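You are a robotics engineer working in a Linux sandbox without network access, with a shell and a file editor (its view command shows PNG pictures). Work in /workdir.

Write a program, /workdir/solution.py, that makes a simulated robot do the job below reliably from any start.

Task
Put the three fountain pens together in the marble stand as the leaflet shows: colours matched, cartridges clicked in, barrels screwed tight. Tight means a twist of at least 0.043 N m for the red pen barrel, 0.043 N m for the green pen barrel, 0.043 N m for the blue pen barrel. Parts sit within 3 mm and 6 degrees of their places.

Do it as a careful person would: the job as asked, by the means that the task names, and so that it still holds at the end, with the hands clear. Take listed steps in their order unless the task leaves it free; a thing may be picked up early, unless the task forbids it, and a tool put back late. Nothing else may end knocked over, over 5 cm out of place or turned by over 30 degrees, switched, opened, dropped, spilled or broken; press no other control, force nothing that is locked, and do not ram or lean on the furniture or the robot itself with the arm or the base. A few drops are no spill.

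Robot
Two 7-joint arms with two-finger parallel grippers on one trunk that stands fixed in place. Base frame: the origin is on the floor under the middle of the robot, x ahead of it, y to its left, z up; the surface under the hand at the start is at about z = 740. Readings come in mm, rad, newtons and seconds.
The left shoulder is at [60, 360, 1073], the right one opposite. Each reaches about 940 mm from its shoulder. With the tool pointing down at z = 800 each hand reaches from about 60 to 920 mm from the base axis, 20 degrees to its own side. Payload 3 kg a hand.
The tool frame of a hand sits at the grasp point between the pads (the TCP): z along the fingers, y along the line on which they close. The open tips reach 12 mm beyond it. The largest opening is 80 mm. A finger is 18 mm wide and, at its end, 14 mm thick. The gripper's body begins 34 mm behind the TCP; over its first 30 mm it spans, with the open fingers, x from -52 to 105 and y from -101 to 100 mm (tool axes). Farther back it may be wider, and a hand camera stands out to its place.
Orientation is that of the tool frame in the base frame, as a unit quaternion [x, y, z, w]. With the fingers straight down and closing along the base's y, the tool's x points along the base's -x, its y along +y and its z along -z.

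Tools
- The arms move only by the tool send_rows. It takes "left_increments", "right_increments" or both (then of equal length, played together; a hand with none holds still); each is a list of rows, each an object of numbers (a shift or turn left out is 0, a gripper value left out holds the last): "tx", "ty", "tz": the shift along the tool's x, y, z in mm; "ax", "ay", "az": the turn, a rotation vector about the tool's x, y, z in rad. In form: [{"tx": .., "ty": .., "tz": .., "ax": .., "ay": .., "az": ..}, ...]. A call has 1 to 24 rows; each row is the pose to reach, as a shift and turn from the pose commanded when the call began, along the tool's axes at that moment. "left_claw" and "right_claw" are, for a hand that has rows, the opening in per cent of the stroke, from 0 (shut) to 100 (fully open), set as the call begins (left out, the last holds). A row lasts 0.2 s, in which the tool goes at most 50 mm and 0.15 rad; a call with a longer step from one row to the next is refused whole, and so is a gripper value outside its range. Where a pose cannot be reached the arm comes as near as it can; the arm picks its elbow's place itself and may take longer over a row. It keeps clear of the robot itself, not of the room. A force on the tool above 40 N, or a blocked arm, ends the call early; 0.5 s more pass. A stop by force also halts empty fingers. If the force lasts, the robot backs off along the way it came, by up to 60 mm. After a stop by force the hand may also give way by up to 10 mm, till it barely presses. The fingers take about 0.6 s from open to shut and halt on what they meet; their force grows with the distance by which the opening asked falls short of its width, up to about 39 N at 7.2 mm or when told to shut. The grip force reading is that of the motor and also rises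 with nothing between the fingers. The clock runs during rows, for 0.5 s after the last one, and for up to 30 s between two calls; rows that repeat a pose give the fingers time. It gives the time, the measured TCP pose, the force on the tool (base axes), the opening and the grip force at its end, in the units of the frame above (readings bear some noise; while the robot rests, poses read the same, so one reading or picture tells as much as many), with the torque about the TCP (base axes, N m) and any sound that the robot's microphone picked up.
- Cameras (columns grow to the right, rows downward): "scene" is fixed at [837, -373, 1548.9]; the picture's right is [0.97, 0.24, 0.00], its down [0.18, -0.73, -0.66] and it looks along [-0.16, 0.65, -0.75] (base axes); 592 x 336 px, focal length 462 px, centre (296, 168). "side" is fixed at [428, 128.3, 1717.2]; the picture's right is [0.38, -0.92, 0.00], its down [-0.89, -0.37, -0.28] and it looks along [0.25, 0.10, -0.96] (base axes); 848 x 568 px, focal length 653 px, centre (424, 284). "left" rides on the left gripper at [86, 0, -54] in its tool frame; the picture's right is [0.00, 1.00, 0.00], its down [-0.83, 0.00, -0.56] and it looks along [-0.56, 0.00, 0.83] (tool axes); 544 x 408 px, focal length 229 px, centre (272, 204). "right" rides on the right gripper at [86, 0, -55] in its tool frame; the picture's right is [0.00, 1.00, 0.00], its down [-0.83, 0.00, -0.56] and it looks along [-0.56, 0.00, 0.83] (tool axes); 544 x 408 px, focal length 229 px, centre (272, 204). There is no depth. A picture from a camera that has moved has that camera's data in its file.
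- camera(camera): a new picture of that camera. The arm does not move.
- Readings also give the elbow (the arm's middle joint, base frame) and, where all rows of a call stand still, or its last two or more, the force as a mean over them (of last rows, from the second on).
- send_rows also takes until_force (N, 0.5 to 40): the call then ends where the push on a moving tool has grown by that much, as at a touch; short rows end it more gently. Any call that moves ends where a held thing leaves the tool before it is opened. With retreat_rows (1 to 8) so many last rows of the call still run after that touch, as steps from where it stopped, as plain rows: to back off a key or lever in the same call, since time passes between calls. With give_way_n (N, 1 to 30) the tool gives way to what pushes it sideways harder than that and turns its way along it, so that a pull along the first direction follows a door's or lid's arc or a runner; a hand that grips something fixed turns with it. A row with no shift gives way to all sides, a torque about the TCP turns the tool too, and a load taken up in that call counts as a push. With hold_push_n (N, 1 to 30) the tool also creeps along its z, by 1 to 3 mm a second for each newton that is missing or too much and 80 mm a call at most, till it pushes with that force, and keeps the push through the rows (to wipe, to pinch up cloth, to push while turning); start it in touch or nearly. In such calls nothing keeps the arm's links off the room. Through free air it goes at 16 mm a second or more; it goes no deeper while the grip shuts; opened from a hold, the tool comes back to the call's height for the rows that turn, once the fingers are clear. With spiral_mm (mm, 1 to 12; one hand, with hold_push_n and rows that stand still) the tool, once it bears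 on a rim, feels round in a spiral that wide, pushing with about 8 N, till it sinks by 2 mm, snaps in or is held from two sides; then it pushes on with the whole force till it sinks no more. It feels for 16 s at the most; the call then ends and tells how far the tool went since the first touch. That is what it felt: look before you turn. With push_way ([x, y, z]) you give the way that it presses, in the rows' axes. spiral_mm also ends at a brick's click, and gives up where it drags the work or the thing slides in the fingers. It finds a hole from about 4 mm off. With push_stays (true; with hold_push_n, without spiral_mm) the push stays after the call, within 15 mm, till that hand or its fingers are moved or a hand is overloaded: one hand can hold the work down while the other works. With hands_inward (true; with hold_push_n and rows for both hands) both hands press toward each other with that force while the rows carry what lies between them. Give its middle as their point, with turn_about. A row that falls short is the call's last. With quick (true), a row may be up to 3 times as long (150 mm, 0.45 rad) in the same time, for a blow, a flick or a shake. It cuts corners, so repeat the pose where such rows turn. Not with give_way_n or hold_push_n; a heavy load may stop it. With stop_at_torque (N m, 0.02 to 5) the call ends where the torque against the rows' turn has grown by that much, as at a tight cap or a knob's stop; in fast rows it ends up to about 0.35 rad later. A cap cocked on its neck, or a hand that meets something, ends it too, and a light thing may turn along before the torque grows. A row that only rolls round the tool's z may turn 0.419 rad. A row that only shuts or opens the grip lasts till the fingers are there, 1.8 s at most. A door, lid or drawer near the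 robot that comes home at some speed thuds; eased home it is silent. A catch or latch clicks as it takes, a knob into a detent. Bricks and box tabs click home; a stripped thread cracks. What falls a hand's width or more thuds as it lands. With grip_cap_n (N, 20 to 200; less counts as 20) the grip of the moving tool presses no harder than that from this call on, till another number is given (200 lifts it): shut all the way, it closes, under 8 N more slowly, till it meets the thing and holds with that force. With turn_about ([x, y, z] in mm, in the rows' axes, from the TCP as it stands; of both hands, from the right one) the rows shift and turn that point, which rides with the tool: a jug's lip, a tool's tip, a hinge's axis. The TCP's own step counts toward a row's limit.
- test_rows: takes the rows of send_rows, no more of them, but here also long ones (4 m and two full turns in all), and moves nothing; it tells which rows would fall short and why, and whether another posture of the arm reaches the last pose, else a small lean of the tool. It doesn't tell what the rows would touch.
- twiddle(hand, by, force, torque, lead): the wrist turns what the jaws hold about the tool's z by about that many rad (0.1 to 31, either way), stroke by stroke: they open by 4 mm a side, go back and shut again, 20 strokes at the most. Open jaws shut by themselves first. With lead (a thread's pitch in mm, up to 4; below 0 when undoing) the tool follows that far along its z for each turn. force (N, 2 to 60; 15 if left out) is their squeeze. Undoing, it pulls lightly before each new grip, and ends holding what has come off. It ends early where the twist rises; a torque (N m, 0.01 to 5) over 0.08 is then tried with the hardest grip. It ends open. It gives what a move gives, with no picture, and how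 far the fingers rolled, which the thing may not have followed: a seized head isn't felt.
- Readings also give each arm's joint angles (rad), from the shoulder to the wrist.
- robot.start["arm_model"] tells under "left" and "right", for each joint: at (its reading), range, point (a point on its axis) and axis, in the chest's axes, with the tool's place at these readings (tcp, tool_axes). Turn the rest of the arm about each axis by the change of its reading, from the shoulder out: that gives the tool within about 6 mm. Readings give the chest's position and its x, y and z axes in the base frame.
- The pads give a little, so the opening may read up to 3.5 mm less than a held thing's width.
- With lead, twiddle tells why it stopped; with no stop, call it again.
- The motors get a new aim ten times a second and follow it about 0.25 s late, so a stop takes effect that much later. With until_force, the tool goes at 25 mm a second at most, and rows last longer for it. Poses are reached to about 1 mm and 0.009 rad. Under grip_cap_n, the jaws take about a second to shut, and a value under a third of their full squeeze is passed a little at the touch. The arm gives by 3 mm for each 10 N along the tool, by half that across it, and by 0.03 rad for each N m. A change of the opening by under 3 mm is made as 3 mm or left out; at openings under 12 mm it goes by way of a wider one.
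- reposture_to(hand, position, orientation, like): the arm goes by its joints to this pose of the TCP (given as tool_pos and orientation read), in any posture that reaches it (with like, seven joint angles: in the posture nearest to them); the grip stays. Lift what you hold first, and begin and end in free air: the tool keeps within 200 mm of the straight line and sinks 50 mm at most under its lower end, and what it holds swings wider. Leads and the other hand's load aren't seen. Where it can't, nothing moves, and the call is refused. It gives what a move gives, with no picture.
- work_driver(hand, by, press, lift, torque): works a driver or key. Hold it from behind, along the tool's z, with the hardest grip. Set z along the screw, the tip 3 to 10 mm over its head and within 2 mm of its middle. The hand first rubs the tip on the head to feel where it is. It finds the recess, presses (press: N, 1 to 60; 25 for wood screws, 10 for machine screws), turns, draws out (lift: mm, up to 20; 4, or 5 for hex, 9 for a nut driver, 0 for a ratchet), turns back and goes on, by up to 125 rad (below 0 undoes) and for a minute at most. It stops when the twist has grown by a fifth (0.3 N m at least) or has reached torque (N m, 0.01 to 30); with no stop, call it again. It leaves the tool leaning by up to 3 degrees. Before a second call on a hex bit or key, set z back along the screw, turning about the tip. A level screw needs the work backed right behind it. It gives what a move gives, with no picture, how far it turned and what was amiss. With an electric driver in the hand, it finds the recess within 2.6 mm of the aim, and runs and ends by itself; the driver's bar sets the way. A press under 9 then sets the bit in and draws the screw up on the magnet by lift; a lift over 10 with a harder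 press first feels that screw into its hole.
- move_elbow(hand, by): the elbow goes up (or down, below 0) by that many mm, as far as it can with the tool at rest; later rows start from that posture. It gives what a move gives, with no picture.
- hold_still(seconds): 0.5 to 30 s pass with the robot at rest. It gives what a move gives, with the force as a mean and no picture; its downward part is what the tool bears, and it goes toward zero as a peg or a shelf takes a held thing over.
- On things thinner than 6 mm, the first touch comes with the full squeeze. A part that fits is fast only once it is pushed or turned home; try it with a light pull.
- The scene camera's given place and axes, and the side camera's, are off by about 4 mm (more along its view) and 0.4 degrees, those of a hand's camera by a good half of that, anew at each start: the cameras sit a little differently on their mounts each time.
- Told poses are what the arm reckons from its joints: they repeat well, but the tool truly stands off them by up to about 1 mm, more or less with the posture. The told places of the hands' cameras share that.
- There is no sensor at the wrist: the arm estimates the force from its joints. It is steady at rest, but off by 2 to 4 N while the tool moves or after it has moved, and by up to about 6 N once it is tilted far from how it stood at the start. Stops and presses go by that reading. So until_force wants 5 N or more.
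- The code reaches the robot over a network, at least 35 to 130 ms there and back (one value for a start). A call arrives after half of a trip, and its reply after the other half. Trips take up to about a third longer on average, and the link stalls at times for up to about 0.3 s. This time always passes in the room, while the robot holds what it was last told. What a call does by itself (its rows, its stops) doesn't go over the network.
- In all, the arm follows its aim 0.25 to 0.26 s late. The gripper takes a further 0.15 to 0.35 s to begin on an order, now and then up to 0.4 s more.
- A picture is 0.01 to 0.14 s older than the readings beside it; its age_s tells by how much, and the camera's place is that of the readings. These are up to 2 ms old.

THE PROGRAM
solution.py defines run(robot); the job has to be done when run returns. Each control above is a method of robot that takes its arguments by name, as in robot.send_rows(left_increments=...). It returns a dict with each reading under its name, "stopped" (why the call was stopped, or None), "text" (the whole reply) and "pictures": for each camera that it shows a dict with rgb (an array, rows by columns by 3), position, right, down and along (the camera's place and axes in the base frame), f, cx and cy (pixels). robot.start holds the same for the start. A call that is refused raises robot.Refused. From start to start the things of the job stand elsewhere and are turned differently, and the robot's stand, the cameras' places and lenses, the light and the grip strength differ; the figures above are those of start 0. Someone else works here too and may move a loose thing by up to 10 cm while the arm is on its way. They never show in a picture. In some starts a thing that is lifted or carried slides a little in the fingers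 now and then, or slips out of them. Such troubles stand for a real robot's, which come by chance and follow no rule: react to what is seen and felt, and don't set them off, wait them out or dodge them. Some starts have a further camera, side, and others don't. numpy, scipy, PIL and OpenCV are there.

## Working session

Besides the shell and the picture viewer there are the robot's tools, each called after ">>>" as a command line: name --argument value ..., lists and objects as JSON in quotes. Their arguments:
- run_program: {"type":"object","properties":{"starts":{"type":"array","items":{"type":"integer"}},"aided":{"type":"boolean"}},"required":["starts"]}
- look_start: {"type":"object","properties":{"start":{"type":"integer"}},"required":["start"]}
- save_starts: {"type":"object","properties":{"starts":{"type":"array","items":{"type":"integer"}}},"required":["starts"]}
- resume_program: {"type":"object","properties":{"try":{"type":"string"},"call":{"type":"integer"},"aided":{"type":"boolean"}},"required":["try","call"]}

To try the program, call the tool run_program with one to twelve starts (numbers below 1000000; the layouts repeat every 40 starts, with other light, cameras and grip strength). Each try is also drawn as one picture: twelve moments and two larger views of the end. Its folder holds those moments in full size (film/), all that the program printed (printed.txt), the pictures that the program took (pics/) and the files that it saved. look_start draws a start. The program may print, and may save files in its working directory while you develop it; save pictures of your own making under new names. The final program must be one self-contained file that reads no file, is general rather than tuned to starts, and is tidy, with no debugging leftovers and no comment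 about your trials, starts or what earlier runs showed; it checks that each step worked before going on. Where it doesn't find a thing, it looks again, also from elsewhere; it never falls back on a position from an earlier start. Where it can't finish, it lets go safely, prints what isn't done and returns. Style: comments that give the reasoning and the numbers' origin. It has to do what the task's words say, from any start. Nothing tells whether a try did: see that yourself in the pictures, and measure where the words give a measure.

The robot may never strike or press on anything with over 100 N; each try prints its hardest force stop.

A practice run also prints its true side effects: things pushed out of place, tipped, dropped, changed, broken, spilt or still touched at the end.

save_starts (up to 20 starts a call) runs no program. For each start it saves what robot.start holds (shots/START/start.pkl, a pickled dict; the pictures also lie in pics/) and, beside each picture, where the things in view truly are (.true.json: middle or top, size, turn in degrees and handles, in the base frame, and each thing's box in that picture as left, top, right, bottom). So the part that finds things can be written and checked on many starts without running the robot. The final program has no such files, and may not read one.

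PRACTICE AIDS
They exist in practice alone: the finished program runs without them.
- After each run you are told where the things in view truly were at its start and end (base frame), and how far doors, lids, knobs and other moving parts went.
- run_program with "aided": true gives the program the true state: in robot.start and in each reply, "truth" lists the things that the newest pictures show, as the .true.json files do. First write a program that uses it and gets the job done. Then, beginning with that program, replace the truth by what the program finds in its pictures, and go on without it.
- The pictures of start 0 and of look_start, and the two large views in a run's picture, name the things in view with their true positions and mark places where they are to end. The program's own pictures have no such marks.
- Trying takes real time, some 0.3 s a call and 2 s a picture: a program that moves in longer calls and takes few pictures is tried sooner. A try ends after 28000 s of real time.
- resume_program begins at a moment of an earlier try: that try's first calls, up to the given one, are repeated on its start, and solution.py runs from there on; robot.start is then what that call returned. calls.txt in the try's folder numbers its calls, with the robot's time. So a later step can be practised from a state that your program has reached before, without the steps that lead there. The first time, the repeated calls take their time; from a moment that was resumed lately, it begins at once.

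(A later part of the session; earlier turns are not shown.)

```bash
cd /workdir; cat src/e_scene.py
```

```text
# ---------------------------------------------------------------------------------------------
# Where things are

def leeway(thing, views):
    """A thing at rest may be anywhere on its support, but its height and tilt are known. Those
    of a fallen part are measured, which takes more than one view."""
    if thing.kind == 'stand':
        return np.array([9, 9, 0.3, 0.002, 0.002, 0.1])
    if thing.pivot:                 # in a pen, which has some play in its socket
        return np.array([1, 1, 1.5, 0.04, 0.04, FIXED])
    if thing.stands:
        return np.array([9, 9, 0.7, 0.01, 0.01, FIXED])
    if thing.fallen and len(views) > 1:
        return np.array([5, 9, 9, 0.2, 0.1, FIXED])
    return np.array([0.7, 9, 9, 0.2, 0.01, FIXED])


def confirm(thing, views):
    """The thing fitted to the views, or None if they don't show it about there. Its outline is
    never all in sight, but a wrong match covers less than half of it or is no match in colour."""
    seen = fit(thing, leeway(thing, views), views)
    outlined = agreement(seen, views) > 0.45
    colour = likeness(seen, seen.place[None], views)[0]
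    if thing.kind == 'stand':       # one of its rings may be out of sight
        return seen if outlined else None
    # In a pen, little of the colour may show; but then its place is known, so that little will do.
    return seen if colour > (0.25 if outlined else 0.6 if thing.pivot else np.inf) else None


def find(poses, views, middle, span):
    """The things in one of these poses that the views show within span of middle, best first."""
    found = [confirm(guess, views) for guess in search(poses, views, middle, span)]
    return sorted(filter(None, found), key=lambda thing: -agreement(thing, views))


def stand_poses():
    return [Thing('stand', None, RING_HEIGHT * UP, turn(a * DEGREE * UP)) for a in range(0, 360, 4)]


def part_poses(name, has_fallen):
    spins = np.arange(0, 360, 10) * DEGREE
    poses = [laid_out(*name, spin) for spin in (spins if name[0] == 'section' else [0.0])]
    if has_fallen:                  # onto the table, or onto the marble, tray or rack
        poses += [fallen(*name, support, spin) for support in (TABLE, TABLE + 10, RACK_HEIGHT) for spin in spins]
    return poses


class Scene:
    """What is known of the stand and the parts. A part's name is (kind, colour)."""

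    def __init__(self):
        self.stand = None
        self.loose = {}             # name: Thing
        self.places = {}            # name: where it was laid out
        self.homes = {}             # name: balls for the piece of tray or rack at that place
        self.handled = set()        # the parts that have been touched, so they may have fallen
        self.seated = set()         # those that sit in their pens
        self.fast = set()           # those of them that need no more pushing or turning
        self.decoys = []            # (name, place) where a closer look showed no such part

    def seat(self, name):
        return seated(self.stand, *name)

    def things(self):
        return [self.stand, *self.loose.values(), *map(self.seat, self.seated)] if self.stand else []

    def note(self, part):
        self.loose[part.name] = part
        if not part.fallen:
            top = RACK_HEIGHT if part.stands else TABLE + 10
            patch = [(x, y, top, 0) for x in range(-25, 26, 10) for y in range(-25, 26, 10)]
            peg = [(0, 0, top + z, 4) for z in range(0, 45, 6) if part.kind == 'barrel']
            self.places[part.name] = part.place
            self.homes[part.name] = np.array(patch + peg) + [*level(part.place), 0]

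    def disprove(self, part):
        self.decoys.append((part.name, part.place))
        for notes in (self.loose,) if part.fallen else (self.loose, self.places, self.homes):
            notes.pop(part.name, None)

    def balls(self, part):
        """Everything that a hand at this part has to keep clear of: not the part and what holds it."""
        balls = np.vstack([t.balls() for t in self.things() if t.name != part.name]
                          + [home for name, home in self.homes.items()
                             if part.stands or part.fallen or name[0] != 'section'])
        return balls[np.hypot(*(balls[:, :2] - part.place[:2]).T) > 6 * part.stands]

    def spots(self):
        return np.vstack([self.stand.balls()[:, :3], *self.places.values(), *(t.place for t in self.things())])

    def floor(self):
        """The height above which a hand may travel: 20 over the barrels or the tallest pen."""
        tops = [SEATED[kind] + HALF_LENGTH[kind] for kind, _ in self.seated]
        return max(tops + [LAID_OUT['barrel'] + HALF_LENGTH['barrel']]) + 20

    def adopt(self, names, views, middle):
        """Looks for these parts. Barrels come first, since a stretch of one can pass for a
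        smaller part of its colour."""
        for name in sorted(names, key=lambda name: -KINDS.index(name[0])):
            if name in self.handled and confirm(self.seat(name), views):
                self.loose.pop(name, None)
                self.seated.add(name)
                continue
            taken = [self.seat(name)] + [t for t in self.things() if t.colour == name[1] and t.name != name]
            found = [part for part in find(part_poses(name, name in self.handled), views, middle, 560)
                     if all(norm(level(part.place - other.place)) > 15 for other in taken)]
            found.sort(key=lambda part: sum(n == name and norm(part.place - p) < 20 for n, p in self.decoys))
            if found:
                self.note(found[0])


# ---------------------------------------------------------------------------------------------
# Choosing how to hold things

OPENING = 26.0                      # 5 mm of room on each side of the thickest part
SPINS = np.arange(0, 360, 15) * DEGREE
# A hand that leans outward reaches farther: its wrist lies 200 mm behind the TCP.
PITCHES = np.array([0, 12, 24, 36, 48, -12, -24, -36, -48]) * DEGREE
SIDEWAYS = 90 * DEGREE
STROKE_STEP = 7.5 * DEGREE
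# Places for a grip from the side. The section's middle one is its thick step, between the tray's
# ribs; the low ones leave 3 mm between two hands' fingers, which are 18 wide.
MIDDLE_GRIP = {'section': 10.0, 'cartridge': 0.0, 'barrel': 5.0}
LOW_GRIP = {'section': -11.0, 'cartridge': -21.0, 'barrel': -25.0}


def top_grip(kind, pitch):
    """Where the pads go for a grip over the upper end: on a cartridge high enough for the hand's
    body to pass over the pens, on a barrel below its taper, on a section as low as the socket's
    rim allows (2.5 above it, which is 5 above the section's middle)."""
    if kind == 'section':
        return 7.5 + (TIP - PAD) * np.cos(pitch) + 9 * abs(np.sin(pitch))
    return {'cartridge': 24.0, 'barrel': 25.0}[kind]


def lean_cost(pitch):
    return abs(pitch) / (16 * DEGREE) + 0.5 * (pitch < 0)


def rate(scene, arm, part, poses, rise=None):
    """What each of these tool poses at the part costs; infinite if the arm can't get there, or
    straight up from there by rise (by default, till the part is above the floor)."""
    rise = scene.floor() - part.balls()[:, 2].min() + RADIUS[part.kind] if rise is None else rise
    costs = arm.postures(poses + [pose.shifted(rise * UP) for pose in poses])[1].reshape(2, -1).max(0)
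    balls, hand = scene.balls(part), corners(hand_boxes(OPENING))
    for i in np.flatnonzero(np.isfinite(costs)):
        points = poses[i].carry(hand)
        gap = min(clearance(poses[i], OPENING, balls), points[4:, :, 2].min() - TABLE - 10)
        costs[i] += max(12 - gap, 0) / 2 if gap > 2 else np.inf
    return costs


def best_seat(scene, arm, name, hold):
    """(cost, tool pose) of the best way to set a part that is held like this into its pen."""
    seat = scene.seat(name)
    poses = [upright(seat.place, spin) @ hold.inverse() for spin in SPINS]
    costs = rate(scene, arm, seat, poses)
    return costs.min(), poses[costs.argmin()]


def pitch_costs(scene, arm, name):
    return {pitch: best_seat(scene, arm, name, grasp(top_grip(name[0], pitch), pitch).inverse())[0]
            + lean_cost(pitch) for pitch in PITCHES}


def pick_options(part):
    """(cost, pitch, grasp) of the ways to take a part from above."""
    if part.stands:
        return [(0.0, pitch, grasp(top_grip(part.kind, pitch), pitch, spin))
                for pitch in PITCHES for spin in SPINS]
    options = []
    for way, lean, roll in itertools.product((1, -1), range(-48, 49, 6), range(-15, 16, 5)):
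        pitch, spin = way * (SIDEWAYS + lean * DEGREE), (90 + 90 * way + roll) * DEGREE
        along = MIDDLE_GRIP[part.kind]
        # The fingers' lowest corner stays 1 over the table, or 2 under a part that lies in the tray.
        room = min(part.place[2] - TABLE - 1, RADIUS[part.kind] + 2)
        pose = part @ grasp(along, pitch, spin)
        short = part.place[2] - room - pose.carry(corners(hand_boxes(OPENING)[:4]))[..., 2].min()
        depth = PAD + max(short, 0) / abs(pose.axis[2])
        if depth < TIP - 1.5:
            cost = abs(lean) / 10 + abs(roll) / 6 + 2 * (way < 0) + (depth - PAD) / 4
            options.append((cost, pitch, grasp(along, pitch, spin, depth)))
    return options


def plan_fetch(scene, arms, part):
    """Who picks the part, and with which grasp. The first arm is preferred."""
    options = pick_options(part)
    seats = {arm: pitch_costs(scene, arm, part.name) for arm in arms}
    plans = []
    for picker in arms:
        costs = rate(scene, picker, part, [part @ way for _, _, way in options])
        for (cost, pitch, way), reach, setter in (
                (o, c, s) for o, c in zip(options, costs) for s in arms):
            if picker is setter and part.stands:
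                cost += seats[setter][pitch]
            else:                   # it has to change hands, which is worth a long detour to avoid
                cost += min(seats[setter].values()) + 10 + 10 * (picker is not setter)
            plans.append((cost + reach + 5 * (setter is not arms[0]), picker, way))
    cost, picker, way = min(plans, key=lambda plan: plan[0])
    if np.isinf(cost):
        raise Trouble(f'no hand can bring the {part} to its socket')
    return picker, way


def plan_regrip(scene, arms, part):
    """The arm and the grasp for taking hold of a part that stands in its pen."""
    ways = [(lean_cost(pitch), way) for _, pitch, way in pick_options(part)]
    plans = [(lean + cost + 5 * (arm is not arms[0]), arm, way) for arm in arms
             for (lean, way), cost in zip(ways, rate(scene, arm, part, [part @ way for _, way in ways]))]
    cost, arm, way = min(plans, key=lambda plan: plan[0])
    if np.isinf(cost):
        raise Trouble(f'no hand can reach the {part}')
    return arm, way


def within_reach(scene, arms, colour):
    """Whether a hand can set the pen's parts in, with some reach to spare for turning them."""
    return all(min(min(pitch_costs(scene, arm, (kind, colour)).values()) for arm in arms) < 6
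               for kind in KINDS if (kind, colour) not in scene.fast)


def can_drag(scene):
    """A cartridge is in the way of a hand that would take hold of its socket."""
    return any(('cartridge', colour) not in scene.seated for colour in COLOURS)


def plan_drag(scene, arm):
    """The socket to pull the stand by, the grasp on it, and a shift of 40 toward the shoulder
    that keeps the stand clear of the other things. The nearest socket pulls it straight."""
    sockets = [Thing('section', colour, level(scene.seat(('section', colour)).place) + (RIM_HEIGHT - 31) * UP, np.eye(3))
               for colour in COLOURS if ('cartridge', colour) not in scene.seated]
    socket = min(sockets, key=lambda socket: norm(socket.place - arm.shoulder))
    others = np.vstack([*scene.homes.values(), *(part.balls() for part in scene.loose.values())])

    def hindrance(angle):
        moved = scene.stand.balls()[:, None, :2] - 40 * (turn(angle * UP) @ arm.outward(socket.place))[:2]
        return max(25 - np.linalg.norm(moved - others[:, :2], axis=2).min(), 0) + 5 * abs(angle)

    shift = -40 * turn(min(np.arange(-45, 46, 15) * DEGREE, key=hindrance) * UP) @ arm.outward(socket.place)
    return socket, plan_regrip(scene, [arm], socket)[1], shift


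def plan_stroke(scene, arms, colour):
    """The arm and the grasps, in the barrel's axes, of one clockwise stroke about the pen. It is
    as long as reach and room allow, up to half a turn, as rolling the hand drifts the elbow."""
    barrel, plans = scene.seat(('barrel', colour)), []
    for arm, pitch in itertools.product(arms, PITCHES):
        ring = [grasp(top_grip('barrel', pitch) - 1, pitch, -a) for a in np.arange(48) * STROKE_STEP]
        costs = np.tile(rate(scene, arm, barrel, [barrel @ way for way in ring], rise=40), 2)
        for first, count in itertools.product(range(48), range(5, 26, 2)):
            cost = costs[first:first + count].mean() + lean_cost(pitch) + 60 / count
            plans.append((cost + 5 * (arm is not arms[0]), arm, (2 * ring)[first:first + count]))
    cost, arm, stroke = min(plans, key=lambda plan: plan[0])
    if np.isinf(cost):
        raise Trouble(f'no hand can turn the {barrel}')
    return arm, stroke


def drawn_back(pose, distance=60.0):
    return pose.shifted(-distance * pose.axis)


def facing_grasp(hold, along, pitch):
    """A grasp, in the held part's axes, that comes from the side away from the holding hand."""
    holder_pitch = hold.inverse().axis[0]
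    return grasp(along, pitch, np.pi * ((holder_pitch > -0.01) == (pitch >= 0)))


def next_grasp(giver, grips):
    """The grasp for the first of the grips (along, pitch) that leaves 2 mm between the two hands."""
    grid = np.array(list(itertools.product(np.linspace(0, 1, 7), repeat=3)))
    points = np.vstack([low + grid * (high - low) for low, high in hand_boxes(giver.opening)])
    balls = np.column_stack([points, np.zeros(len(points))])
    for grip in grips:
        way = facing_grasp(giver.hold, *grip)
        if clearance(giver.hold @ way, OPENING, balls) > 2:
            return way
    raise Trouble(f'there is no room for a second hand on the {giver.hold}')


def plan_meeting(scene, giver, taker, way):
    """The giver's pose for a hand-over: the part upright over the kit, so that nothing can fall
    off the table, and each hand on its own side. Where the giver is already will do best."""
    height = scene.floor() + 140    # a camera hangs 115 below a hand that points sideways
    flipped = giver.hold.inverse().axis[0] <= -0.01
    kit, poses, costs = Hull(scene.spots()), [], []
    for x, y, yaw in itertools.product(range(440, 881, 40), range(-480, 481, 40), (0, -20, 20, -40, 40)):
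        off = kit.excess(np.array([x, y, 0]))
        if off < 60:
            spin = (yaw - 90 * giver.side + 180 * flipped) * DEGREE
            pose = giver.above(upright([x, y, height], spin) @ giver.hold.inverse(), scene.floor())
            stays = norm(pose.place - giver.aim.place) < 15 and norm(pose.axes - giver.aim.axes) < 0.2
            poses.append(giver.aim if stays else pose)
            costs.append(max(off + 40, 0) / 15 + abs(yaw) / 20 - 8 * stays)
    takes = [pose @ giver.hold @ way for pose in poses]
    over = [pose @ giver.hold @ facing_grasp(giver.hold, 30.0, 0.0) for pose in poses]
    costs = np.array(costs) + np.minimum(giver.postures(over)[1], 5)
    for arm, places in ((giver, poses), (taker, takes)):
        costs += np.maximum(arm.postures(places)[1], arm.postures([drawn_back(p) for p in places])[1])
    if np.isinf(costs.min()):
        raise Trouble('the hands cannot meet')
    return poses[costs.argmin()]
```

```bash
cd /workdir; cat src/f_job.py
```

```text
# ---------------------------------------------------------------------------------------------
# The job

# Views as (yaw, set back toward the shoulder, height over the floor). The wide ones take in the
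# whole kit. The near ones roll the hand a long way, which tells its camera's error from the place
# of what it sees.
WIDE_VIEWS = ((0, 170, 170), (55, 120, 130), (-55, 120, 130))
NEAR_VIEWS = ((-70, 30, 25), (0, 30, 10), (70, 30, 25))
CLICK_PUSH = (12, 22, 30, 34)       # push fits take 30 N at most, and the reading may be 4 N off
SCREW_PUSH = 20                     # presses the section on the rim, whose friction then holds it
# Beside its seat a part can snag 16, 5 and 9 above it; resting nearer than this, it is in.
SEAT_TOLERANCE = {'section': 9.0, 'cartridge': 4.0, 'barrel': 6.0}
ATTEMPTS = 6                        # setbacks that are put up with for one part
PARTS = list(itertools.product(KINDS, COLOURS))


class Job:
    def __init__(self, robot):
        self.robot = robot
        self.arms = [Arm(robot, 'left'), Arm(robot, 'right')]     # the one at work comes first
        self.scene = Scene()
        self.mishap = None          # where the last setback was
        # The robot's own shoulders are 120 thick, and its hands start in free air.
        self.free = [p for arm in self.arms for p in (arm.shoulder + 60 * arm.side * Y, arm.pose.place)]
        self.mark_room()

    def mark_room(self, *places):
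        for arm in self.arms:
            arm.room = Hull(self.free + list(places))

    def other(self, arm):
        return self.arms[arm is self.arms[0]]

    def holder(self):
        return next((arm for arm in self.arms if arm.hold), None)

    def park(self, arm):
        """Draws the hand back toward its shoulder, as far out to its side as the room allows."""
        homes = [upright([450 - 50 * i, (300 - 70 * i) * arm.side, TABLE + 340]) @ grasp(0, 0) for i in range(3)]
        if all(norm(arm.pose.place - home.place) > 10 for home in homes):
            arm.travel(homes[np.argmin(arm.postures(homes)[1] + [0, 1, 2])], self.scene.floor())

    def employ(self, arm):
        self.park(self.other(arm))
        self.arms = [arm, self.other(arm)]

    # Looking

    def look_at(self, arm, place, yaw, back, rise):
        outward, floor = arm.outward(place), self.scene.floor()
        radius = min((place - arm.shoulder) @ outward - back, 730)      # an easy reach
        spot = upright(level(arm.shoulder) + radius * outward, bearing(outward) + yaw * DEGREE)
        spot = arm.above(spot @ grasp(0, 0), floor + rise)
        spots = [spot.shifted(30 * i * unit(level(arm.room.middle - spot.place))) for i in range(12)]
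        arm.travel(spots[np.argmin(arm.postures(spots)[1] + np.arange(12))], floor)
        return arm.look()

    def look_around(self, place):
        # A hand that holds a part looks for itself, so that the part stays over the table. Else
        # the left one gets a head start, as the kit is laid out to the stand's left.
        self.employ(self.holder() or min(self.arms, key=lambda arm: norm(place - arm.shoulder) - 50 * arm.side))
        return [self.look_at(self.arms[0], place, *view) for view in WIDE_VIEWS]

    def places_round(self, place, distance):
        outward = unit(level(place))
        return [place] + [place + distance * turn(a * DEGREE * UP) @ outward for a in (-90, 90, 180, 0)]

    def guess_stand(self):
        """Where to begin looking. A drawing on the leaflet may pass for the stand in one of the
        start's pictures, but not at the same place in several."""
        found = []
        for picture in self.robot.start['pictures'].values():
            found += find(stand_poses(), [View(picture, np.zeros(6))], 750 * X, 650)[:1]
        if not found:               # then between the hands, at an easy reach
            return 700 * unit(level(self.arms[0].pose.place + self.arms[1].pose.place))
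        best = max(found, key=lambda a: sum(norm(a.place - b.place) < 30 for b in found))
        self.mark_room(best.place)
        return best.place

    def find_stand(self, guess):
        for place in self.places_round(guess, 250):
            views = self.look_around(place)
            for self.scene.stand in find(stand_poses(), views, place, 400)[:1]:
                self.mark_room(*self.scene.spots())
                return views
        raise Trouble('the stand is nowhere to be seen')

    def calibrate(self, arm):
        """Fits the camera's mount to near views of the stand, and returns the views."""
        stand = self.scene.stand
        views = [self.look_at(arm, stand.place, *view) for view in NEAR_VIEWS]
        seen, = fit([stand], [leeway(stand, views)], views, MOUNT_LEEWAY)
        if agreement(seen, views) < 0.5:
            arm.mount[:] = 0
            raise Trouble('the stand is not where it was')
        arm.calibrated = True
        return views

    def survey(self):
        """Finds the stand and the loose parts afresh."""
        scene = self.scene
        views = self.find_stand(scene.stand.place if scene.stand else self.guess_stand())
        if not self.arms[0].calibrated:
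            views += self.calibrate(self.arms[0])
        scene.stand = confirm(scene.stand, views) or scene.stand
        held = [arm.hold.name for arm in self.arms if arm.hold]
        scene.adopt([name for name in PARTS if name not in scene.seated and name not in held], views, scene.stand.place)
        self.mark_room(*scene.spots())

    def seek(self, name):
        """Looks for a missing part from other places."""
        scene = self.scene
        middle = self.mishap if self.mishap is not None else Hull(scene.spots()).middle
        for place in self.places_round(middle, 220):
            scene.adopt([name], self.look_around(place), place)
            if name in scene.loose or name in scene.seated:
                return self.mark_room(*scene.spots())
        raise Trouble(f'the {name[1]} {name[0]} is nowhere to be seen')

    def check_stand(self, view):
        seen = confirm(self.scene.stand, [view])
        if not seen:
            raise Trouble('the stand is not where it was')
        self.scene.stand = seen

    def take_up(self, arm, part):
        """Notes the part as held. The pads centre it between them, and it may tilt about them."""
        hold = arm.pose.inverse() @ part
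        axis = unit(hold.axis * [1, 0, 1])
        arm.hold = hold.put(hold.place * [1, 0, 1], frame(axis, np.cross(Y, axis)))
        arm.hold.sunk, arm.hold.pivot, arm.clicked = 0.0, arm.hold.local(PAD * UP)[2], False
        self.scene.loose.pop(part.name, None)

    def check_hold(self, arm, view):
        """Measures how the part sits in the fingers."""
        give = np.array([0.7, 0.3, 2 if arm.hold.kind == 'section' else 0.7, 0.005, 0.01, FIXED])
        seen, = fit([arm.pose @ arm.hold], [give], [view], reaches=(12.0, 7.0, 4.0, 2.0, 2.0))
        return arm.pose.inverse() @ seen

    # Handling

    def approach(self, arm, part, way, relook):
        """Brings the open hand to its grasp on the part. relook takes a view and returns the part
        as it is now; it is asked from the floor's height and again from just above the part."""
        floor = self.scene.floor()
        self.employ(arm)
        if not arm.calibrated:
            self.calibrate(arm)
        arm.grip(OPENING)
        goal = part @ way
        arm.travel(arm.above(drawn_back(goal), floor), floor)
        part = relook(arm.look())
        top = (part.balls()[:, 2] + part.balls()[:, 3]).max()
        if arm.feel(*[(arm.above(part @ way, height), ROW_SHIFT) for height in (floor, top + 8)]) > 4:
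            raise Trouble(f'something is in the way of the {arm} above the {part}')
        part = relook(arm.look())
        if arm.feel((arm.above(part @ way, top + 6), 10), (part @ way, 10)) > 3:
            raise Trouble(f'something is in the way of the {arm} at the {part}')
        return part

    def approach_pen(self, arm, part, way):
        """The same for something that stands in the stand."""
        inside = self.scene.stand.inverse() @ part

        def relook(view):
            self.check_stand(view)
            return part.put((self.scene.stand @ inside).place, part.axes)

        return self.approach(arm, part, way, relook)

    def shut_on(self, arm, part):
        arm.grip(0)
        if not EMPTY < arm.opening < 2 * RADIUS[part.kind] + 3:
            width = arm.opening
            arm.grip(OPENING)
            raise Trouble(f'the {arm} shut to {width} mm, not on the {part}')

    def rise(self, arm, step=ROW_SHIFT):
        arm.move(arm.above(arm.aim, self.scene.floor()), step)

    def pull_stand(self):
        """Draws the stand nearer by one of its sockets."""
        arm = min(self.arms, key=lambda arm: norm(self.scene.stand.place - arm.shoulder))
        socket, way, shift = plan_drag(self.scene, arm)
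        self.shut_on(arm, self.approach_pen(arm, socket, way))
        arm.move(arm.aim.shifted(shift), step=4)
        arm.grip(OPENING)
        self.rise(arm)
        self.survey()

    def pick(self, name):
        scene = self.scene

        def relook(view):
            seen = confirm(scene.loose[name], [view])
            if not seen:
                scene.disprove(scene.loose[name])
                raise Trouble(f'the {name[1]} {name[0]} is not where it was')
            scene.note(seen)
            return seen

        arm, way = plan_fetch(scene, self.arms, scene.loose[name])
        part = self.approach(arm, scene.loose[name], way, relook)
        scene.handled.add(name)
        self.shut_on(arm, part)
        self.take_up(arm, part)
        self.rise(arm, step=20)

    def hand_over(self, giver, grips):
        """The other hand takes the part by the first of the grips that has room."""
        taker, floor = self.other(giver), self.scene.floor()
        way = next_grasp(giver, grips)
        meeting = plan_meeting(self.scene, giver, taker, way)
        if meeting is not giver.aim:
            self.park(taker)
            giver.travel(meeting, floor)
        part = giver.pose @ giver.hold
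        goal = part @ way
        start = drawn_back(goal)
        taker.grip(OPENING)
        if norm(taker.pose.place - part.place) < 150:   # its fingers must go round the part
            taker.move(taker.aim.shifted(max(start.place[2] - taker.aim.place[2], 0) * UP))
            taker.travel(start, floor, back=0.0)
        else:
            taker.travel(start, floor)
        try:
            if taker.feel((goal, 10)) > 3:
                raise Trouble(f'the hands met before the {taker} was at the {part}')
            self.shut_on(taker, part)
        except Trouble:
            taker.move(start)
            raise
        self.take_up(taker, part)
        giver.hold = None
        giver.grip(OPENING)
        giver.move(drawn_back(giver.aim))

    def carry_on(self, holder):
        """Sets the held part in if it is held right for that, or else lets it change hands. A
        section lies flat and is picked up where the fingers that set it in have to go, so it
        goes to the other hand and back."""
        scene, hold = self.scene, holder.hold
        kind, pitch = hold.kind, np.arccos(np.clip(-hold.axis[2], -1, 1))
        if pitch < 55 * DEGREE and abs(hold.pivot - top_grip(kind, pitch)) < 6:
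            cost, goal = best_seat(scene, holder, hold.name, hold)
            if np.isfinite(cost):
                return self.insert(holder, goal)
        choices = [(cost + 5 * (arm is not self.arms[0]), arm, pitch) for arm in self.arms
                   for pitch, cost in pitch_costs(scene, arm, hold.name).items()]
        cost, setter, pitch = min(choices, key=lambda choice: choice[0])
        if np.isinf(cost):
            raise Trouble(f'no hand can reach the socket for the {hold}')
        top = [(top_grip(kind, pitch) + more, pitch) for more in (0, 2)]
        end = [(HALF_LENGTH[kind] + more, 0.0) for more in (-1, 1)]
        middle = [(MIDDLE_GRIP[kind] + more, SIDEWAYS) for more in (0, 2, 4)]
        low = [(LOW_GRIP[kind] - more, SIDEWAYS) for more in (0, 2, 4)]
        self.hand_over(holder, low + middle if holder is setter else top + end + low)

    def mouth(self, name, view):
        """The middle of the opening or tip that the part has to go into or over."""
        kind, colour = name
        if kind == 'section':
            return level(self.scene.seat(name).place) + RIM_HEIGHT * UP
        below = self.scene.seat((KINDS[KINDS.index(kind) - 1], colour))
        seen = confirm(below, [view]) or below
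        tip = seen.at(HALF_LENGTH[below.kind])
        return level(tip) + below.at(HALF_LENGTH[below.kind])[2] * UP

    def insert(self, arm, goal):
        """Lowers the held part till it rests in its pen, clicks a cartridge home and lets go."""
        scene, name, floor = self.scene, arm.hold.name, self.scene.floor()
        half = HALF_LENGTH[name[0]]
        self.employ(arm)
        spin = bearing((goal @ arm.hold).axes[:, 0])

        def tool_at(foot):
            return upright(foot + half * UP, spin) @ hold.inverse()

        def short():
            return (arm.pose @ hold).at(-half)[2] - foot[2]

        arm.travel(arm.above(goal, floor), floor)
        for near in (False, True):
            view = arm.look()
            hold = self.check_hold(arm, view)
            self.check_stand(view)
            mouth = self.mouth(name, view)
            if not near:
                start = tool_at(mouth + 8 * UP)
                if arm.feel((arm.above(start, floor), ROW_SHIFT), (start, ROW_SHIFT)) > 4:
                    raise Trouble(f'something is in the way of the {hold}')
        # A stop takes 0.25 s to act, so it goes at 10 mm a second or less where a touch is likely.
        foot = scene.seat(name).at(-half)
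        entry = min(mouth[2] - foot[2] - 4, 24.0)
        arm.feel((tool_at(mouth + 4 * UP), 4), (tool_at(mouth - 3 * UP), 2),
                 (tool_at(foot + entry * UP), 5), (tool_at(foot - 7 * UP), 2))
        if arm.stopped and short() > 3:
            arm.push([arm.aim] * 2, TOUCH, spiral_mm=4)
        if abs(short()) > SEAT_TOLERANCE[name[0]]:
            raise Trouble(f'the {hold} came to rest {short():.0f} mm above its seat')
        arm.hold = None
        scene.seated.add(name)
        if name[0] == 'cartridge':
            self.click(arm, name)
        self.let_go(arm, name)

    def click(self, arm, name):
        """Pushes the cartridge in the fingers down, harder each time, till the click is heard."""
        spot, force = arm.pose.place, 0
        for harder in CLICK_PUSH:
            if not arm.clicked:
                # The arm sags outward under load, so each push steers the hand back over the spot.
                force = harder
                arm.push([arm.aim.shifted(level(spot - arm.pose.place))] * 7, force)
        arm.ease(force)
        if arm.clicked:
            self.scene.fast.add(name)

    def let_go(self, arm, name):
        """Opens, rises and makes sure that the part has stayed in its pen."""
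        scene = self.scene
        arm.grip(OPENING)
        self.rise(arm)
        view = arm.look()
        self.check_stand(view)
        if not confirm(scene.seat(name), [view]):
            scene.seated.remove(name)
            raise Trouble(f'the {name[1]} {name[0]} is not in its pen')
        if name[0] == 'cartridge' and name not in scene.fast:
            raise Trouble(f'the {name[1]} cartridge has not clicked')

    def press(self, name):
        """Takes hold of a cartridge that stands in its section, and clicks it home."""
        cartridge = self.scene.seat(name)
        arm, way = plan_regrip(self.scene, self.arms, cartridge)
        self.shut_on(arm, self.approach_pen(arm, cartridge, way))
        arm.clicked = False
        self.click(arm, name)
        self.let_go(arm, name)

    def thread_gap(self, colour, view):
        """How much of the thread still shows under the barrel. The section is fitted along the
        barrel's own axis, so that the camera's errors cancel."""
        barrel = confirm(self.scene.seat(('barrel', colour)), [view])
        if not barrel:
            raise Trouble(f'the {colour} barrel is not on its pen')
        tight = SEATED['barrel'] - SEATED['section'] - THREAD_TURNS * THREAD_PITCH
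        section = self.scene.seat(('section', colour)).put(barrel.at(-tight - 1.5), barrel.axes)
        section, = fit([section], [np.array([FIXED, FIXED, 10, FIXED, FIXED, FIXED])], [view], reaches=(3.0, 2.0))
        return norm(barrel.place - section.place) - tight

    def screw(self, name):
        """Turns the barrel down in strokes. The push keeps the section from turning along till
        the barrel is at its stop; after that both slip in the socket, so nothing can strip."""
        scene, colour = self.scene, name[1]
        arm, stroke = plan_stroke(scene, self.arms, colour)
        barrel = self.approach_pen(arm, scene.seat(name), stroke[0])
        poses = [barrel @ way for way in stroke]
        upright_hand = abs(stroke[0].axis[2]) > 0.999       # then a row may turn twice as far
        (joints,), _ = arm.postures(poses[:1])
        sag = np.zeros(3)
        angle = (len(stroke) - 1) * STROKE_STEP
        count = int((THREAD_TURNS + 1.3) * 2 * np.pi / angle) + 1
        for i in range(count):
            force = SCREW_PUSH + 6 * (i >= count - 2)
            self.shut_on(arm, barrel)
            rows = [pose.shifted(-sag * force) for pose in poses[:1] * 3 + poses[::1 + upright_hand]]
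            arm.push(rows, force)
            stopped = arm.stopped
            sag += 0.7 * level(arm.pose.place - poses[-1].place) / force
            arm.ease(force)
            arm.grip(OPENING)
            if stopped:
                raise Trouble(f'the stroke on the {barrel} was stopped: {stopped}')
            if not upright_hand:
                arm.follow(poses[::-1])
            arm.reposture(poses[0], joints)
        self.rise(arm)
        view = arm.look()
        self.check_stand(view)
        gap = self.thread_gap(colour, view)
        if gap > 99:
            raise Trouble(f'{gap:.1f} mm of thread still show under the {barrel}')
        scene.fast.add(name)

    # Keeping at it

    def advance(self, name):
        """Takes the next step with this part, whatever state it is in."""
        scene = self.scene
        if self.holder():
            self.carry_on(self.holder())
        elif name in scene.seated and name[0] == 'section':
            scene.fast.add(name)
        elif name not in scene.loose and name not in scene.seated:
            self.seek(name)
        elif not within_reach(scene, self.arms, name[1]) and can_drag(scene):
            self.pull_stand()
        elif name in scene.loose:
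            self.pick(name)
        elif name[0] == 'cartridge':
            self.press(name)
        else:
            self.screw(name)

    def withdraw(self):
        """Brings both hands into free air."""
        for arm in self.arms:
            try:
                arm.grip(0 if arm.hold else OPENING)
                self.rise(arm)
            except Trouble as trouble:
                print(trouble)

    def complete(self, name):
        """Works at one part till it is fast in its pen. After a setback it looks at everything
        afresh, since a thing may have fallen or been moved."""
        setbacks, sure = 0, self.scene.stand is not None
        for _ in range(8 * ATTEMPTS):
            if name in self.scene.fast or setbacks == ATTEMPTS:
                break
            try:
                if not sure:
                    self.survey()
                    sure = True
                self.advance(name)
            except Trouble as trouble:
                print(trouble)
                setbacks, sure = setbacks + 1, False
                self.mishap = self.arms[0].pose.place
                self.withdraw()
        if self.holder():
            self.put_down(self.holder())

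    def put_down(self, arm):
        arm.hold = None

    def work(self):
        scene = self.scene
        self.survey()
        # The far pen first: a hand that leans out to it passes low over the nearer ones.
        colours = sorted(COLOURS, key=lambda c: -norm(scene.seat(('section', c)).place - self.arms[0].shoulder))
        for step, colour in itertools.product(range(len(KINDS)), colours):
            if all((kind, colour) in scene.fast for kind in KINDS[:step]):
                self.complete((KINDS[step], colour))


def run(robot):
    job = Job(robot)
    try:
        job.work()
    except Trouble as trouble:
        print(trouble)
    for arm in job.arms:
        job.park(arm)
    missing = [f'{colour} {kind}' for kind, colour in PARTS if (kind, colour) not in job.scene.fast]
    print('not done: ' + ', '.join(missing) if missing else 'all three pens are put together')
```

```bash
cd /workdir; ls dev runs | head -120; cat dev/build.sh dev/tail.py dev/watch.py dev/vv.py dev/calev.py dev/cal2.py dev/cal3.py
```

```text
dev:
a.png
build.sh
cal.pkl
cal2.py
cal3.py
calev.py
col.py
common.py
data.py
ed.py
ev.py
gap.py
hold.py
kin.py
lay.py
lay2.py
lib0.py
m.png
m0.png
m1.png
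mont.py
ortho.py
padfit.py
rel.py
s1.txt
s2.txt
shape.py
shape2.py
sim.py
sim_all.txt
slides.py
t.py
t.txt
tail.py
tw.py
vt.py
vv.py
watch.py
x1.py

runs:
003_start1
004_start1
005_start1
006_start1
007_start1
008_start1
009_start1
010_start1
011_start1
012_start1
013_start1
014_start40
014_start42
014_start44
014_start47
014_start49
014_start53
014_start57
014_start63
014_start68
014_start73
015_start13
016_start0
016_start1
017_start1
017_start2
017_start3
017_start4
018_start1
019_start0
019_start1
019_start10
019_start11
019_start12
019_start13
019_start14
019_start3
019_start4
019_start5
019_start6
019_start8
020_start0
020_start1
020_start12
020_start23
020_start25
020_start3
020_start4
020_start6
020_start7
020_start9
021_start3
022_start3
023_start3
024_start3
025_start3
026_start3
027_start3
028_start3
029_start3
030_start3
031_start3
032_start23
cd /workdir; cat src/*.py > final.py; if [ "$1" = final ]; then cp final.py solution.py; else cat final.py dev/tail.py $1 > solution.py; fi; python3 -c "import ast;ast.parse(open('/workdir/solution.py').read())"; wc -l final.py


# ======================= development logging =======================
import pickle as _pk, time as _tm, traceback as _tb, builtins as _bi
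_L = open('log.txt', 'w'); _S = dict(n=0, t=0.0, job=None, truth={}, calls=0)
np.set_printoptions(suppress=True, precision=1, linewidth=200)
def _log(*a):
    _bi.print('%6.1f #%d' % (_S['t'], _S['calls']), *a, file=_L, flush=True)
def print(*a):
    _log('PRINT', *a); _bi.print('%.0f' % _S['t'], *[str(x)[:150] for x in a])
def _fmt(x):
    if isinstance(x, Thing): return f'{x}@{x.place}/{(x.axis*100).round()}'
    if isinstance(x, Pose): return f'{x.place} z{(x.axis*100).round()} x{(x.axes[:,0]*100).round()}'
    if isinstance(x, (list, tuple)): return '[' + ', '.join(_fmt(y) for y in x[:4]) + (']' if len(x) < 5 else f'..{len(x)}]')
    if isinstance(x, float): return '%.2f' % x
    if isinstance(x, View): return 'v%d' % getattr(x, 'n', 0)
    return str(x)[:60] if not callable(x) else 'fn'
_call = Arm.call
def _c(self, control, goal, **k):
    _S['calls'] += 1
    _call(self, control, goal, **k)
    r = _S['last']; _S['t'] = r['time']
    ex = [l for l in r['text'].split('\n') if not l.startswith(('left_', 'right_', 'chest', 'time', 'left joints', 'right joints'))]
    o = {a: (len(b) if 'incr' in a else b) for a, b in k.items() if a not in ('position', 'like', 'orientation', 'hand', 'push_way')}
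    _log('     ', self.hand[0], control[:4], list(o.values()), _fmt(self.pose), 'F', self.force, 'Mz', r[self.hand + '_moment'][2], 'w', self.opening, 'elb', r[self.hand + '_elbow'][1], 'q4 %.2f' % self.joints[3], *[e[:140] for e in ex])
Arm.call = _c
_follow = Arm.follow
def _f(self, poses, **o):
    r = _follow(self, poses, **o)
    if r and 'hold_push_n' not in o and 'left_claw' not in o and 'right_claw' not in o:
        _E.write('f %s %s %s\n' % (self.hand, ' '.join('%.2f' % v for v in self.pose.place - poses[-1].place), _S['calls'])); _E.flush()
    return r
Arm.follow = _f; _E = open('errs.txt', 'w')
_rep = Arm.reposture
def _rp(self, goal, joints):
    _rep(self, goal, joints); _E.write('r %s %s %s\n' % (self.hand, ' '.join('%.2f' % v for v in self.pose.place - goal.place), _S['calls']))
Arm.reposture = _rp
_read = Arm.read
def _r(self, reply):
    _S['last'] = reply; _read(self, reply)
Arm.read = _r
_NAMES = {'section': 'nib section', 'cartridge': 'ink cartridge', 'barrel': 'pen barrel'}
def _true(t):
    return _S['truth'].get('marble pen stand' if t.kind == 'stand' else f'{t.colour} {_NAMES[t.kind]}')
def _err(t):
    x = _true(t)
    return '' if not x else f"ERR {t.place - x['centre']} true {x['centre']} tilt {x['tilt']} yaw {x['yaw']}"
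def _look(self):
    _S['calls'] += 1
    r = self.robot.camera(camera=self.hand); p = r['pictures'][self.hand]
    _S['truth'] = {x['name']: x for x in r.get('truth') or []}
    bl = self.pose.carry(corners(hand_boxes(self.opening)[:5]))
    v = View(p, self.mount, bl); _S['n'] += 1; v.n = _S['n']
    q = dict(p); ok, q['rgb'] = cv2.imencode('.png', np.asarray(p['rgb'], np.uint8))
    sc = _S['job'].scene
    def d(t): return t and dict(t.__dict__)
    _pk.dump(dict(pic=q, truth=_S['truth'], mount=self.mount.copy(), blinds=bl, pose=d(self.pose), hold=d(self.hold), opening=self.opening,
                  things=[d(t) for t in sc.things()], hand=self.hand, call=_S['calls']), open('v%03d.pkl' % v.n, 'wb'))
    _log('   look', self.hand, 'v%d' % v.n)
    return v
Arm.look = _look
def _wrap(owner, name, after=None, quiet=False):
    f = getattr(owner, name) if owner else globals()[name]
    def g(*a, **k):
        if not quiet: _log(name, *[_fmt(x) for x in a[1:]])
        t0 = _tm.process_time(); r = f(*a, **k)
        if after: after(r, a)
        elif not owner: _log('  ->', name, _fmt(r), '%.1fs' % (_tm.process_time() - t0))
        return r
    if owner: setattr(owner, name, g)
    else: globals()[name] = g
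for _n in 'survey pick hand_over insert click let_go complete screw press seek pull_stand put_down'.split(): _wrap(Job, _n)
for _n in 'plan_fetch plan_stroke plan_meeting plan_drag plan_regrip'.split(): _wrap(None, _n, quiet=True)
_wrap(Job, 'calibrate', lambda r, a: _log('  mount', a[1].mount[:3], a[1].mount[3:] / DEGREE * 10))
_wrap(Scene, 'adopt', lambda r, a: [_log('  have', _fmt(t), _err(t)) for t in a[0].things()], quiet=True)
_wrap(Job, 'thread_gap', lambda r, a: _log('  gap', a[1], '%.2f' % r, _err(a[0].scene.seat(('barrel', a[1])))), quiet=True)
_wrap(Job, 'mouth', lambda r, a: _log('  mouth', r, 'off', r - a[0].scene.seat(a[1]).place), quiet=True)
_wrap(Job, 'take_up', lambda r, a: _log('  took', _fmt(a[1].hold)), quiet=True)
_wrap(Job, 'check_hold', lambda r, a: _log('  hold', _fmt(r), 'agree %.2f' % agreement(a[1].pose @ r, [a[2]]), _err(a[1].pose @ r)), quiet=True)
_confirm = confirm
def confirm(thing, views):
    r = _confirm(thing, views)
    if len(views) == 1 and hasattr(views[0], 'n'):
        s = r or fit(thing, leeway(thing, views), views)
        _log('  confirm', 'OK' if r else 'NO', _fmt(s), 'moved', s.place - thing.place, 'a %.2f l %.2f' % (agreement(s, views), likeness(s, s.place[None], views)[0]), _err(s))
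    return r
_init = Job.__init__
def _i(self, robot):
    _S['job'] = self; _init(self, robot)
Job.__init__ = _i
_run = run
def run(robot):
    t0 = _tm.time()
    try:
        _run(robot)
    except Exception:
        _log(_tb.format_exc()); _bi.print(_tb.format_exc()[-600:])
    _bi.print('end t=%.0f calls=%d pics=%d real=%.0f cpu=%.0f' % (_S['t'], _S['calls'], _S['n'], _tm.time() - t0, _tm.process_time()))
# watch the held part after every call
_c0 = Arm.call; _W = {}
def _cw(self, control, goal, **k):
    _c0(self, control, goal, **k)
    for a in _S['job'].arms:
        if a.hold:
            _S['calls'] += 1
            r = a.robot.camera(camera=a.hand); T = {x['name']: x for x in r.get('truth') or []}
            x = T.get(f'{a.hold.colour} {_NAMES[a.hold.kind]}')
            if not x: _log('   watch', a.hand, 'unseen'); continue
            loc = a.pose.local(np.array(x['centre'])); key = (a.hand, a.hold.name)
            exp = np.degrees(np.arccos(min(1, (a.pose @ a.hold).axis[2])))
            if key not in _W or norm(loc - _W[key]) > 2.2 or abs(exp - x['tilt']) > 4:
                _log('   WATCH', 'first' if key not in _W else 'CHANGE', a.hand, a.hold, loc, 'prior', a.hold.place, 'tilt', x['tilt'], 'exp %.0f' % exp)
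                _W[key] = loc
        else:
            for key in [k_ for k_ in _W if k_[0] == a.hand]: del _W[key]
Arm.call = _cw
import sys,glob,pickle,time
exec(''.join(open('/workdir/src/'+f).read() for f in ('a_head.py','b_kit.py','c_vision.py','d_arm.py','e_scene.py')))
np.set_printoptions(suppress=True,precision=2,linewidth=200)
def mk(d):
    if not d: return None
    t=Thing.__new__(Thing) if 'kind' in d else Pose.__new__(Pose); t.__dict__.update(d); return t
def ld(run,n):
    f=f'/workdir/runs/{run}/v{n:03d}.pkl'
    d=pickle.load(open(f,'rb')); p=dict(d['pic']); p['rgb']=cv2.imdecode(p['rgb'],1)
    v=View(p,d['mount'].copy(),d['blinds']); v.truth=d['truth']; v.tool=mk(d['pose']); v.hold=mk(d['hold']); v.things=[mk(t) for t in d['things']]; v.opening=d['opening']; v.hand=d['hand']; v.n=n
    return v
def draw(view,things,sc=3,crop=None,edges=True):
    im=cv2.resize(view.rgb[...,::-1].astype(np.uint8),None,fx=sc,fy=sc,interpolation=cv2.INTER_CUBIC)
    for t in things:
        e=Edges(t,view,2.0)
        eye=t.local(view.pose().place)
        for c,o,pr in t.shapes():
            for p in view.project(t.place+(outline(pr,eye-o,1.0)[0]+o)@t.axes.T):
                if abs(p).max()<2000: cv2.circle(im,tuple((p*sc).astype(int).tolist()),1,(255,255,0),-1)
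        if edges:
          for p in e.found: cv2.circle(im,tuple((p*sc).astype(int).tolist()),1,(0,255,255),-1)
    if crop: im=im[crop[1]*sc:crop[3]*sc,crop[0]*sc:crop[2]*sc].copy()
    cv2.putText(im,'v%d'%view.n,(4,16),0,0.5,(0,255,255),1)
    return im
def grid(ims,cols,out='/workdir/dev/m.png'):
    h=max(i.shape[0] for i in ims); w=max(i.shape[1] for i in ims)
    ims=[cv2.copyMakeBorder(i,0,h-i.shape[0],0,w-i.shape[1],0) for i in ims]
    while len(ims)%cols: ims.append(np.zeros_like(ims[0]))
    cv2.imwrite(out,np.vstack([np.hstack(ims[i:i+cols]) for i in range(0,len(ims),cols)]))
def allthings(v): return v.things+([v.tool@v.hold] if v.hold else [])
if __name__=='__main__':
    run=sys.argv[1]; cols=int(sys.argv[2]); sc=int(sys.argv[3]); crop=list(map(int,sys.argv[4].split(',')))
    V=[ld(run,int(n)) for n in sys.argv[5:]]
    grid([draw(v,allthings(v),sc,crop) for v in V],cols)
from vv import *
import re,os
N={'section': 'nib section', 'cartridge': 'ink cartridge', 'barrel': 'pen barrel'}
def bare(v):
    w=copy.copy(v); w.free=np.ones_like(v.free); return w
res={0:{},1:{}}; D=[]; PR=[]
for run in sys.argv[1:]:
    run=os.path.basename(run); L=open(f'/workdir/runs/{run}/log.txt').read().split('\n'); mounts={}
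    for i,l in enumerate(L):
        if '  mount' in l:
            ns=[int(x) for x in re.findall(r'look \w+ v(\d+)','\n'.join(L[:i]))[-3:]]
            V=[ld(run,n) for n in ns]; m=np.zeros(6)
            for v in V: v.mount=m
            st=V[0].things[0]
            m[:3]=Pads(V[0].tool,V[0].opening).camera_shift(V); m0=m.copy()
            s=fit(st,leeway(st,V),V,marks=[(Pads(v.tool,v.opening),bare(v)) for v in V])
            old=ld(run,ns[-1]+1).mount if ld(run,ns[-1]+1).hand==V[0].hand else np.full(6,np.nan)
            print(run[4:],V[0].hand[0],V[0].opening,(m*[1,1,1,57,57,57]).round(2),'old-new',((old-m)*[1,1,1,57,57,57]).round(2),'%.2f %.2f'%(agreement(s,V),agreement(Pads(V[0].tool,V[0].opening),[bare(V[0])])))
            mounts[V[0].hand]=m; D.append(old-m)
    for f in sorted(glob.glob(f'/workdir/runs/{run}/v*.pkl'))[6:]:
        v=ld(run,int(f[-7:-4]))
        if v.hand not in mounts or not v.mount.any(): continue
        for k in (0,1):
            if k: v.mount=mounts[v.hand]
            for t in v.things[1:]:
                x=v.truth.get(f'{t.colour} {N[t.kind]}')
                if x and not t.pivot and norm(level(t.place-v.tool.place))<14 and not v.hold:
                    s=confirm(t,[v])
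                    if s: res[k].setdefault('pick '+t.kind,[]).append((s.place-x['centre'])@frame(UP,v.tool.axes[:,0]))
            if v.hold and (v.tool@v.hold).stands:
                t=v.tool@v.hold; x=v.truth.get(f'{t.colour} {N[t.kind]}')
                if x and x['tilt']<2:
                    g=upright(x['centre']); g=t.put(g.place,frame(UP,v.tool.axes[:,0]))
                    s=fit(g,np.array([5,5,.01,.001,.001,FIXED]),[v])
                    res[k].setdefault('hold '+t.kind,[]).append((s.place-x['centre'])@frame(UP,v.tool.axes[:,0]))
                    res[k].setdefault('holdy '+t.kind,[]).append(v.tool.local(s.place)*Y)
        if v.opening>20 and v.opening<30:
            p=Pads(v.tool,v.opening); b=bare(v); b.mount=v.mount.copy(); fit(Thing('barrel','red',[0,0,5000],np.eye(3)),np.ones(6),[b],(2.,),[(p,b)]); e=Edges(p,bare(v),2.); 
            q=e.points; m=e.misses(p)
            PR.append([np.median(m[c]) if c.any() else np.nan for c in (q[:,2]>8.8,(q[:,0]>9.5)&(q[:,2]<8.8),np.abs(q[:,0])<9.5,q[:,0]<-9.5)])
print('mean old-new',np.nanmean(D,0)*[1,1,1,57,57,57],np.nanstd(D,0)*[1,1,1,57,57,57]); print('pad residual at 26',np.nanmean(PR,0),np.nanstd(PR,0))
for key in sorted(res[0]):
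    print(key.ljust(16),*['| mean %s sd %s n %d'%(np.mean(res[k][key],0)[:2],np.std(res[k][key],0)[:2],len(res[k][key])) for k in (0,1)])
from vv import *
import re,os
def bare(v):
    w=copy.copy(v); w.free=np.ones_like(v.free); return w
dummy=Thing('barrel','red',[0,0,5000],np.eye(3))
for run in sys.argv[1:]:
    run=os.path.basename(run); L=open(f'/workdir/runs/{run}/log.txt').read().split('\n')
    for i,l in enumerate(L):
        if '  mount' in l:
            ns=[int(x) for x in re.findall(r'look \w+ v(\d+)','\n'.join(L[:i]))[-3:]]
            V=[ld(run,n) for n in ns]; out=[]
            for v in V:
                b=bare(v); b.mount=np.zeros(6); p=Pads(v.tool,v.opening); b.mount[:3]=p.camera_shift([b]); fit(dummy,np.ones(6),[b],(5.,3.,2.),[(p,b)])
                out.append('%s %.2f'%(b.mount[:3].round(1),agreement(p,[b])))
            print(run[4:],V[0].hand[0],V[0].opening,*out,l.split('mount')[1])
from vv import *
import re
for run in ('020_start0','020_start7'):
    L=open(f'/workdir/runs/{run}/log.txt').read().split('\n'); out=[]
    for i,l in enumerate(L):
        m=re.search(r'look (\w+) v(\d+)',l)
        if m and int(m.group(2))<16:
            v=ld(run,int(m.group(2))); c=v.tool.inverse()@v.told
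            print(run,v.n,v.hand[0],c.place,turn_of(c.axes)*57.3,' '.join([x for x in L[:i] if ' send' in x or ' repo' in x][-1].split()[2:6])[:22])
```

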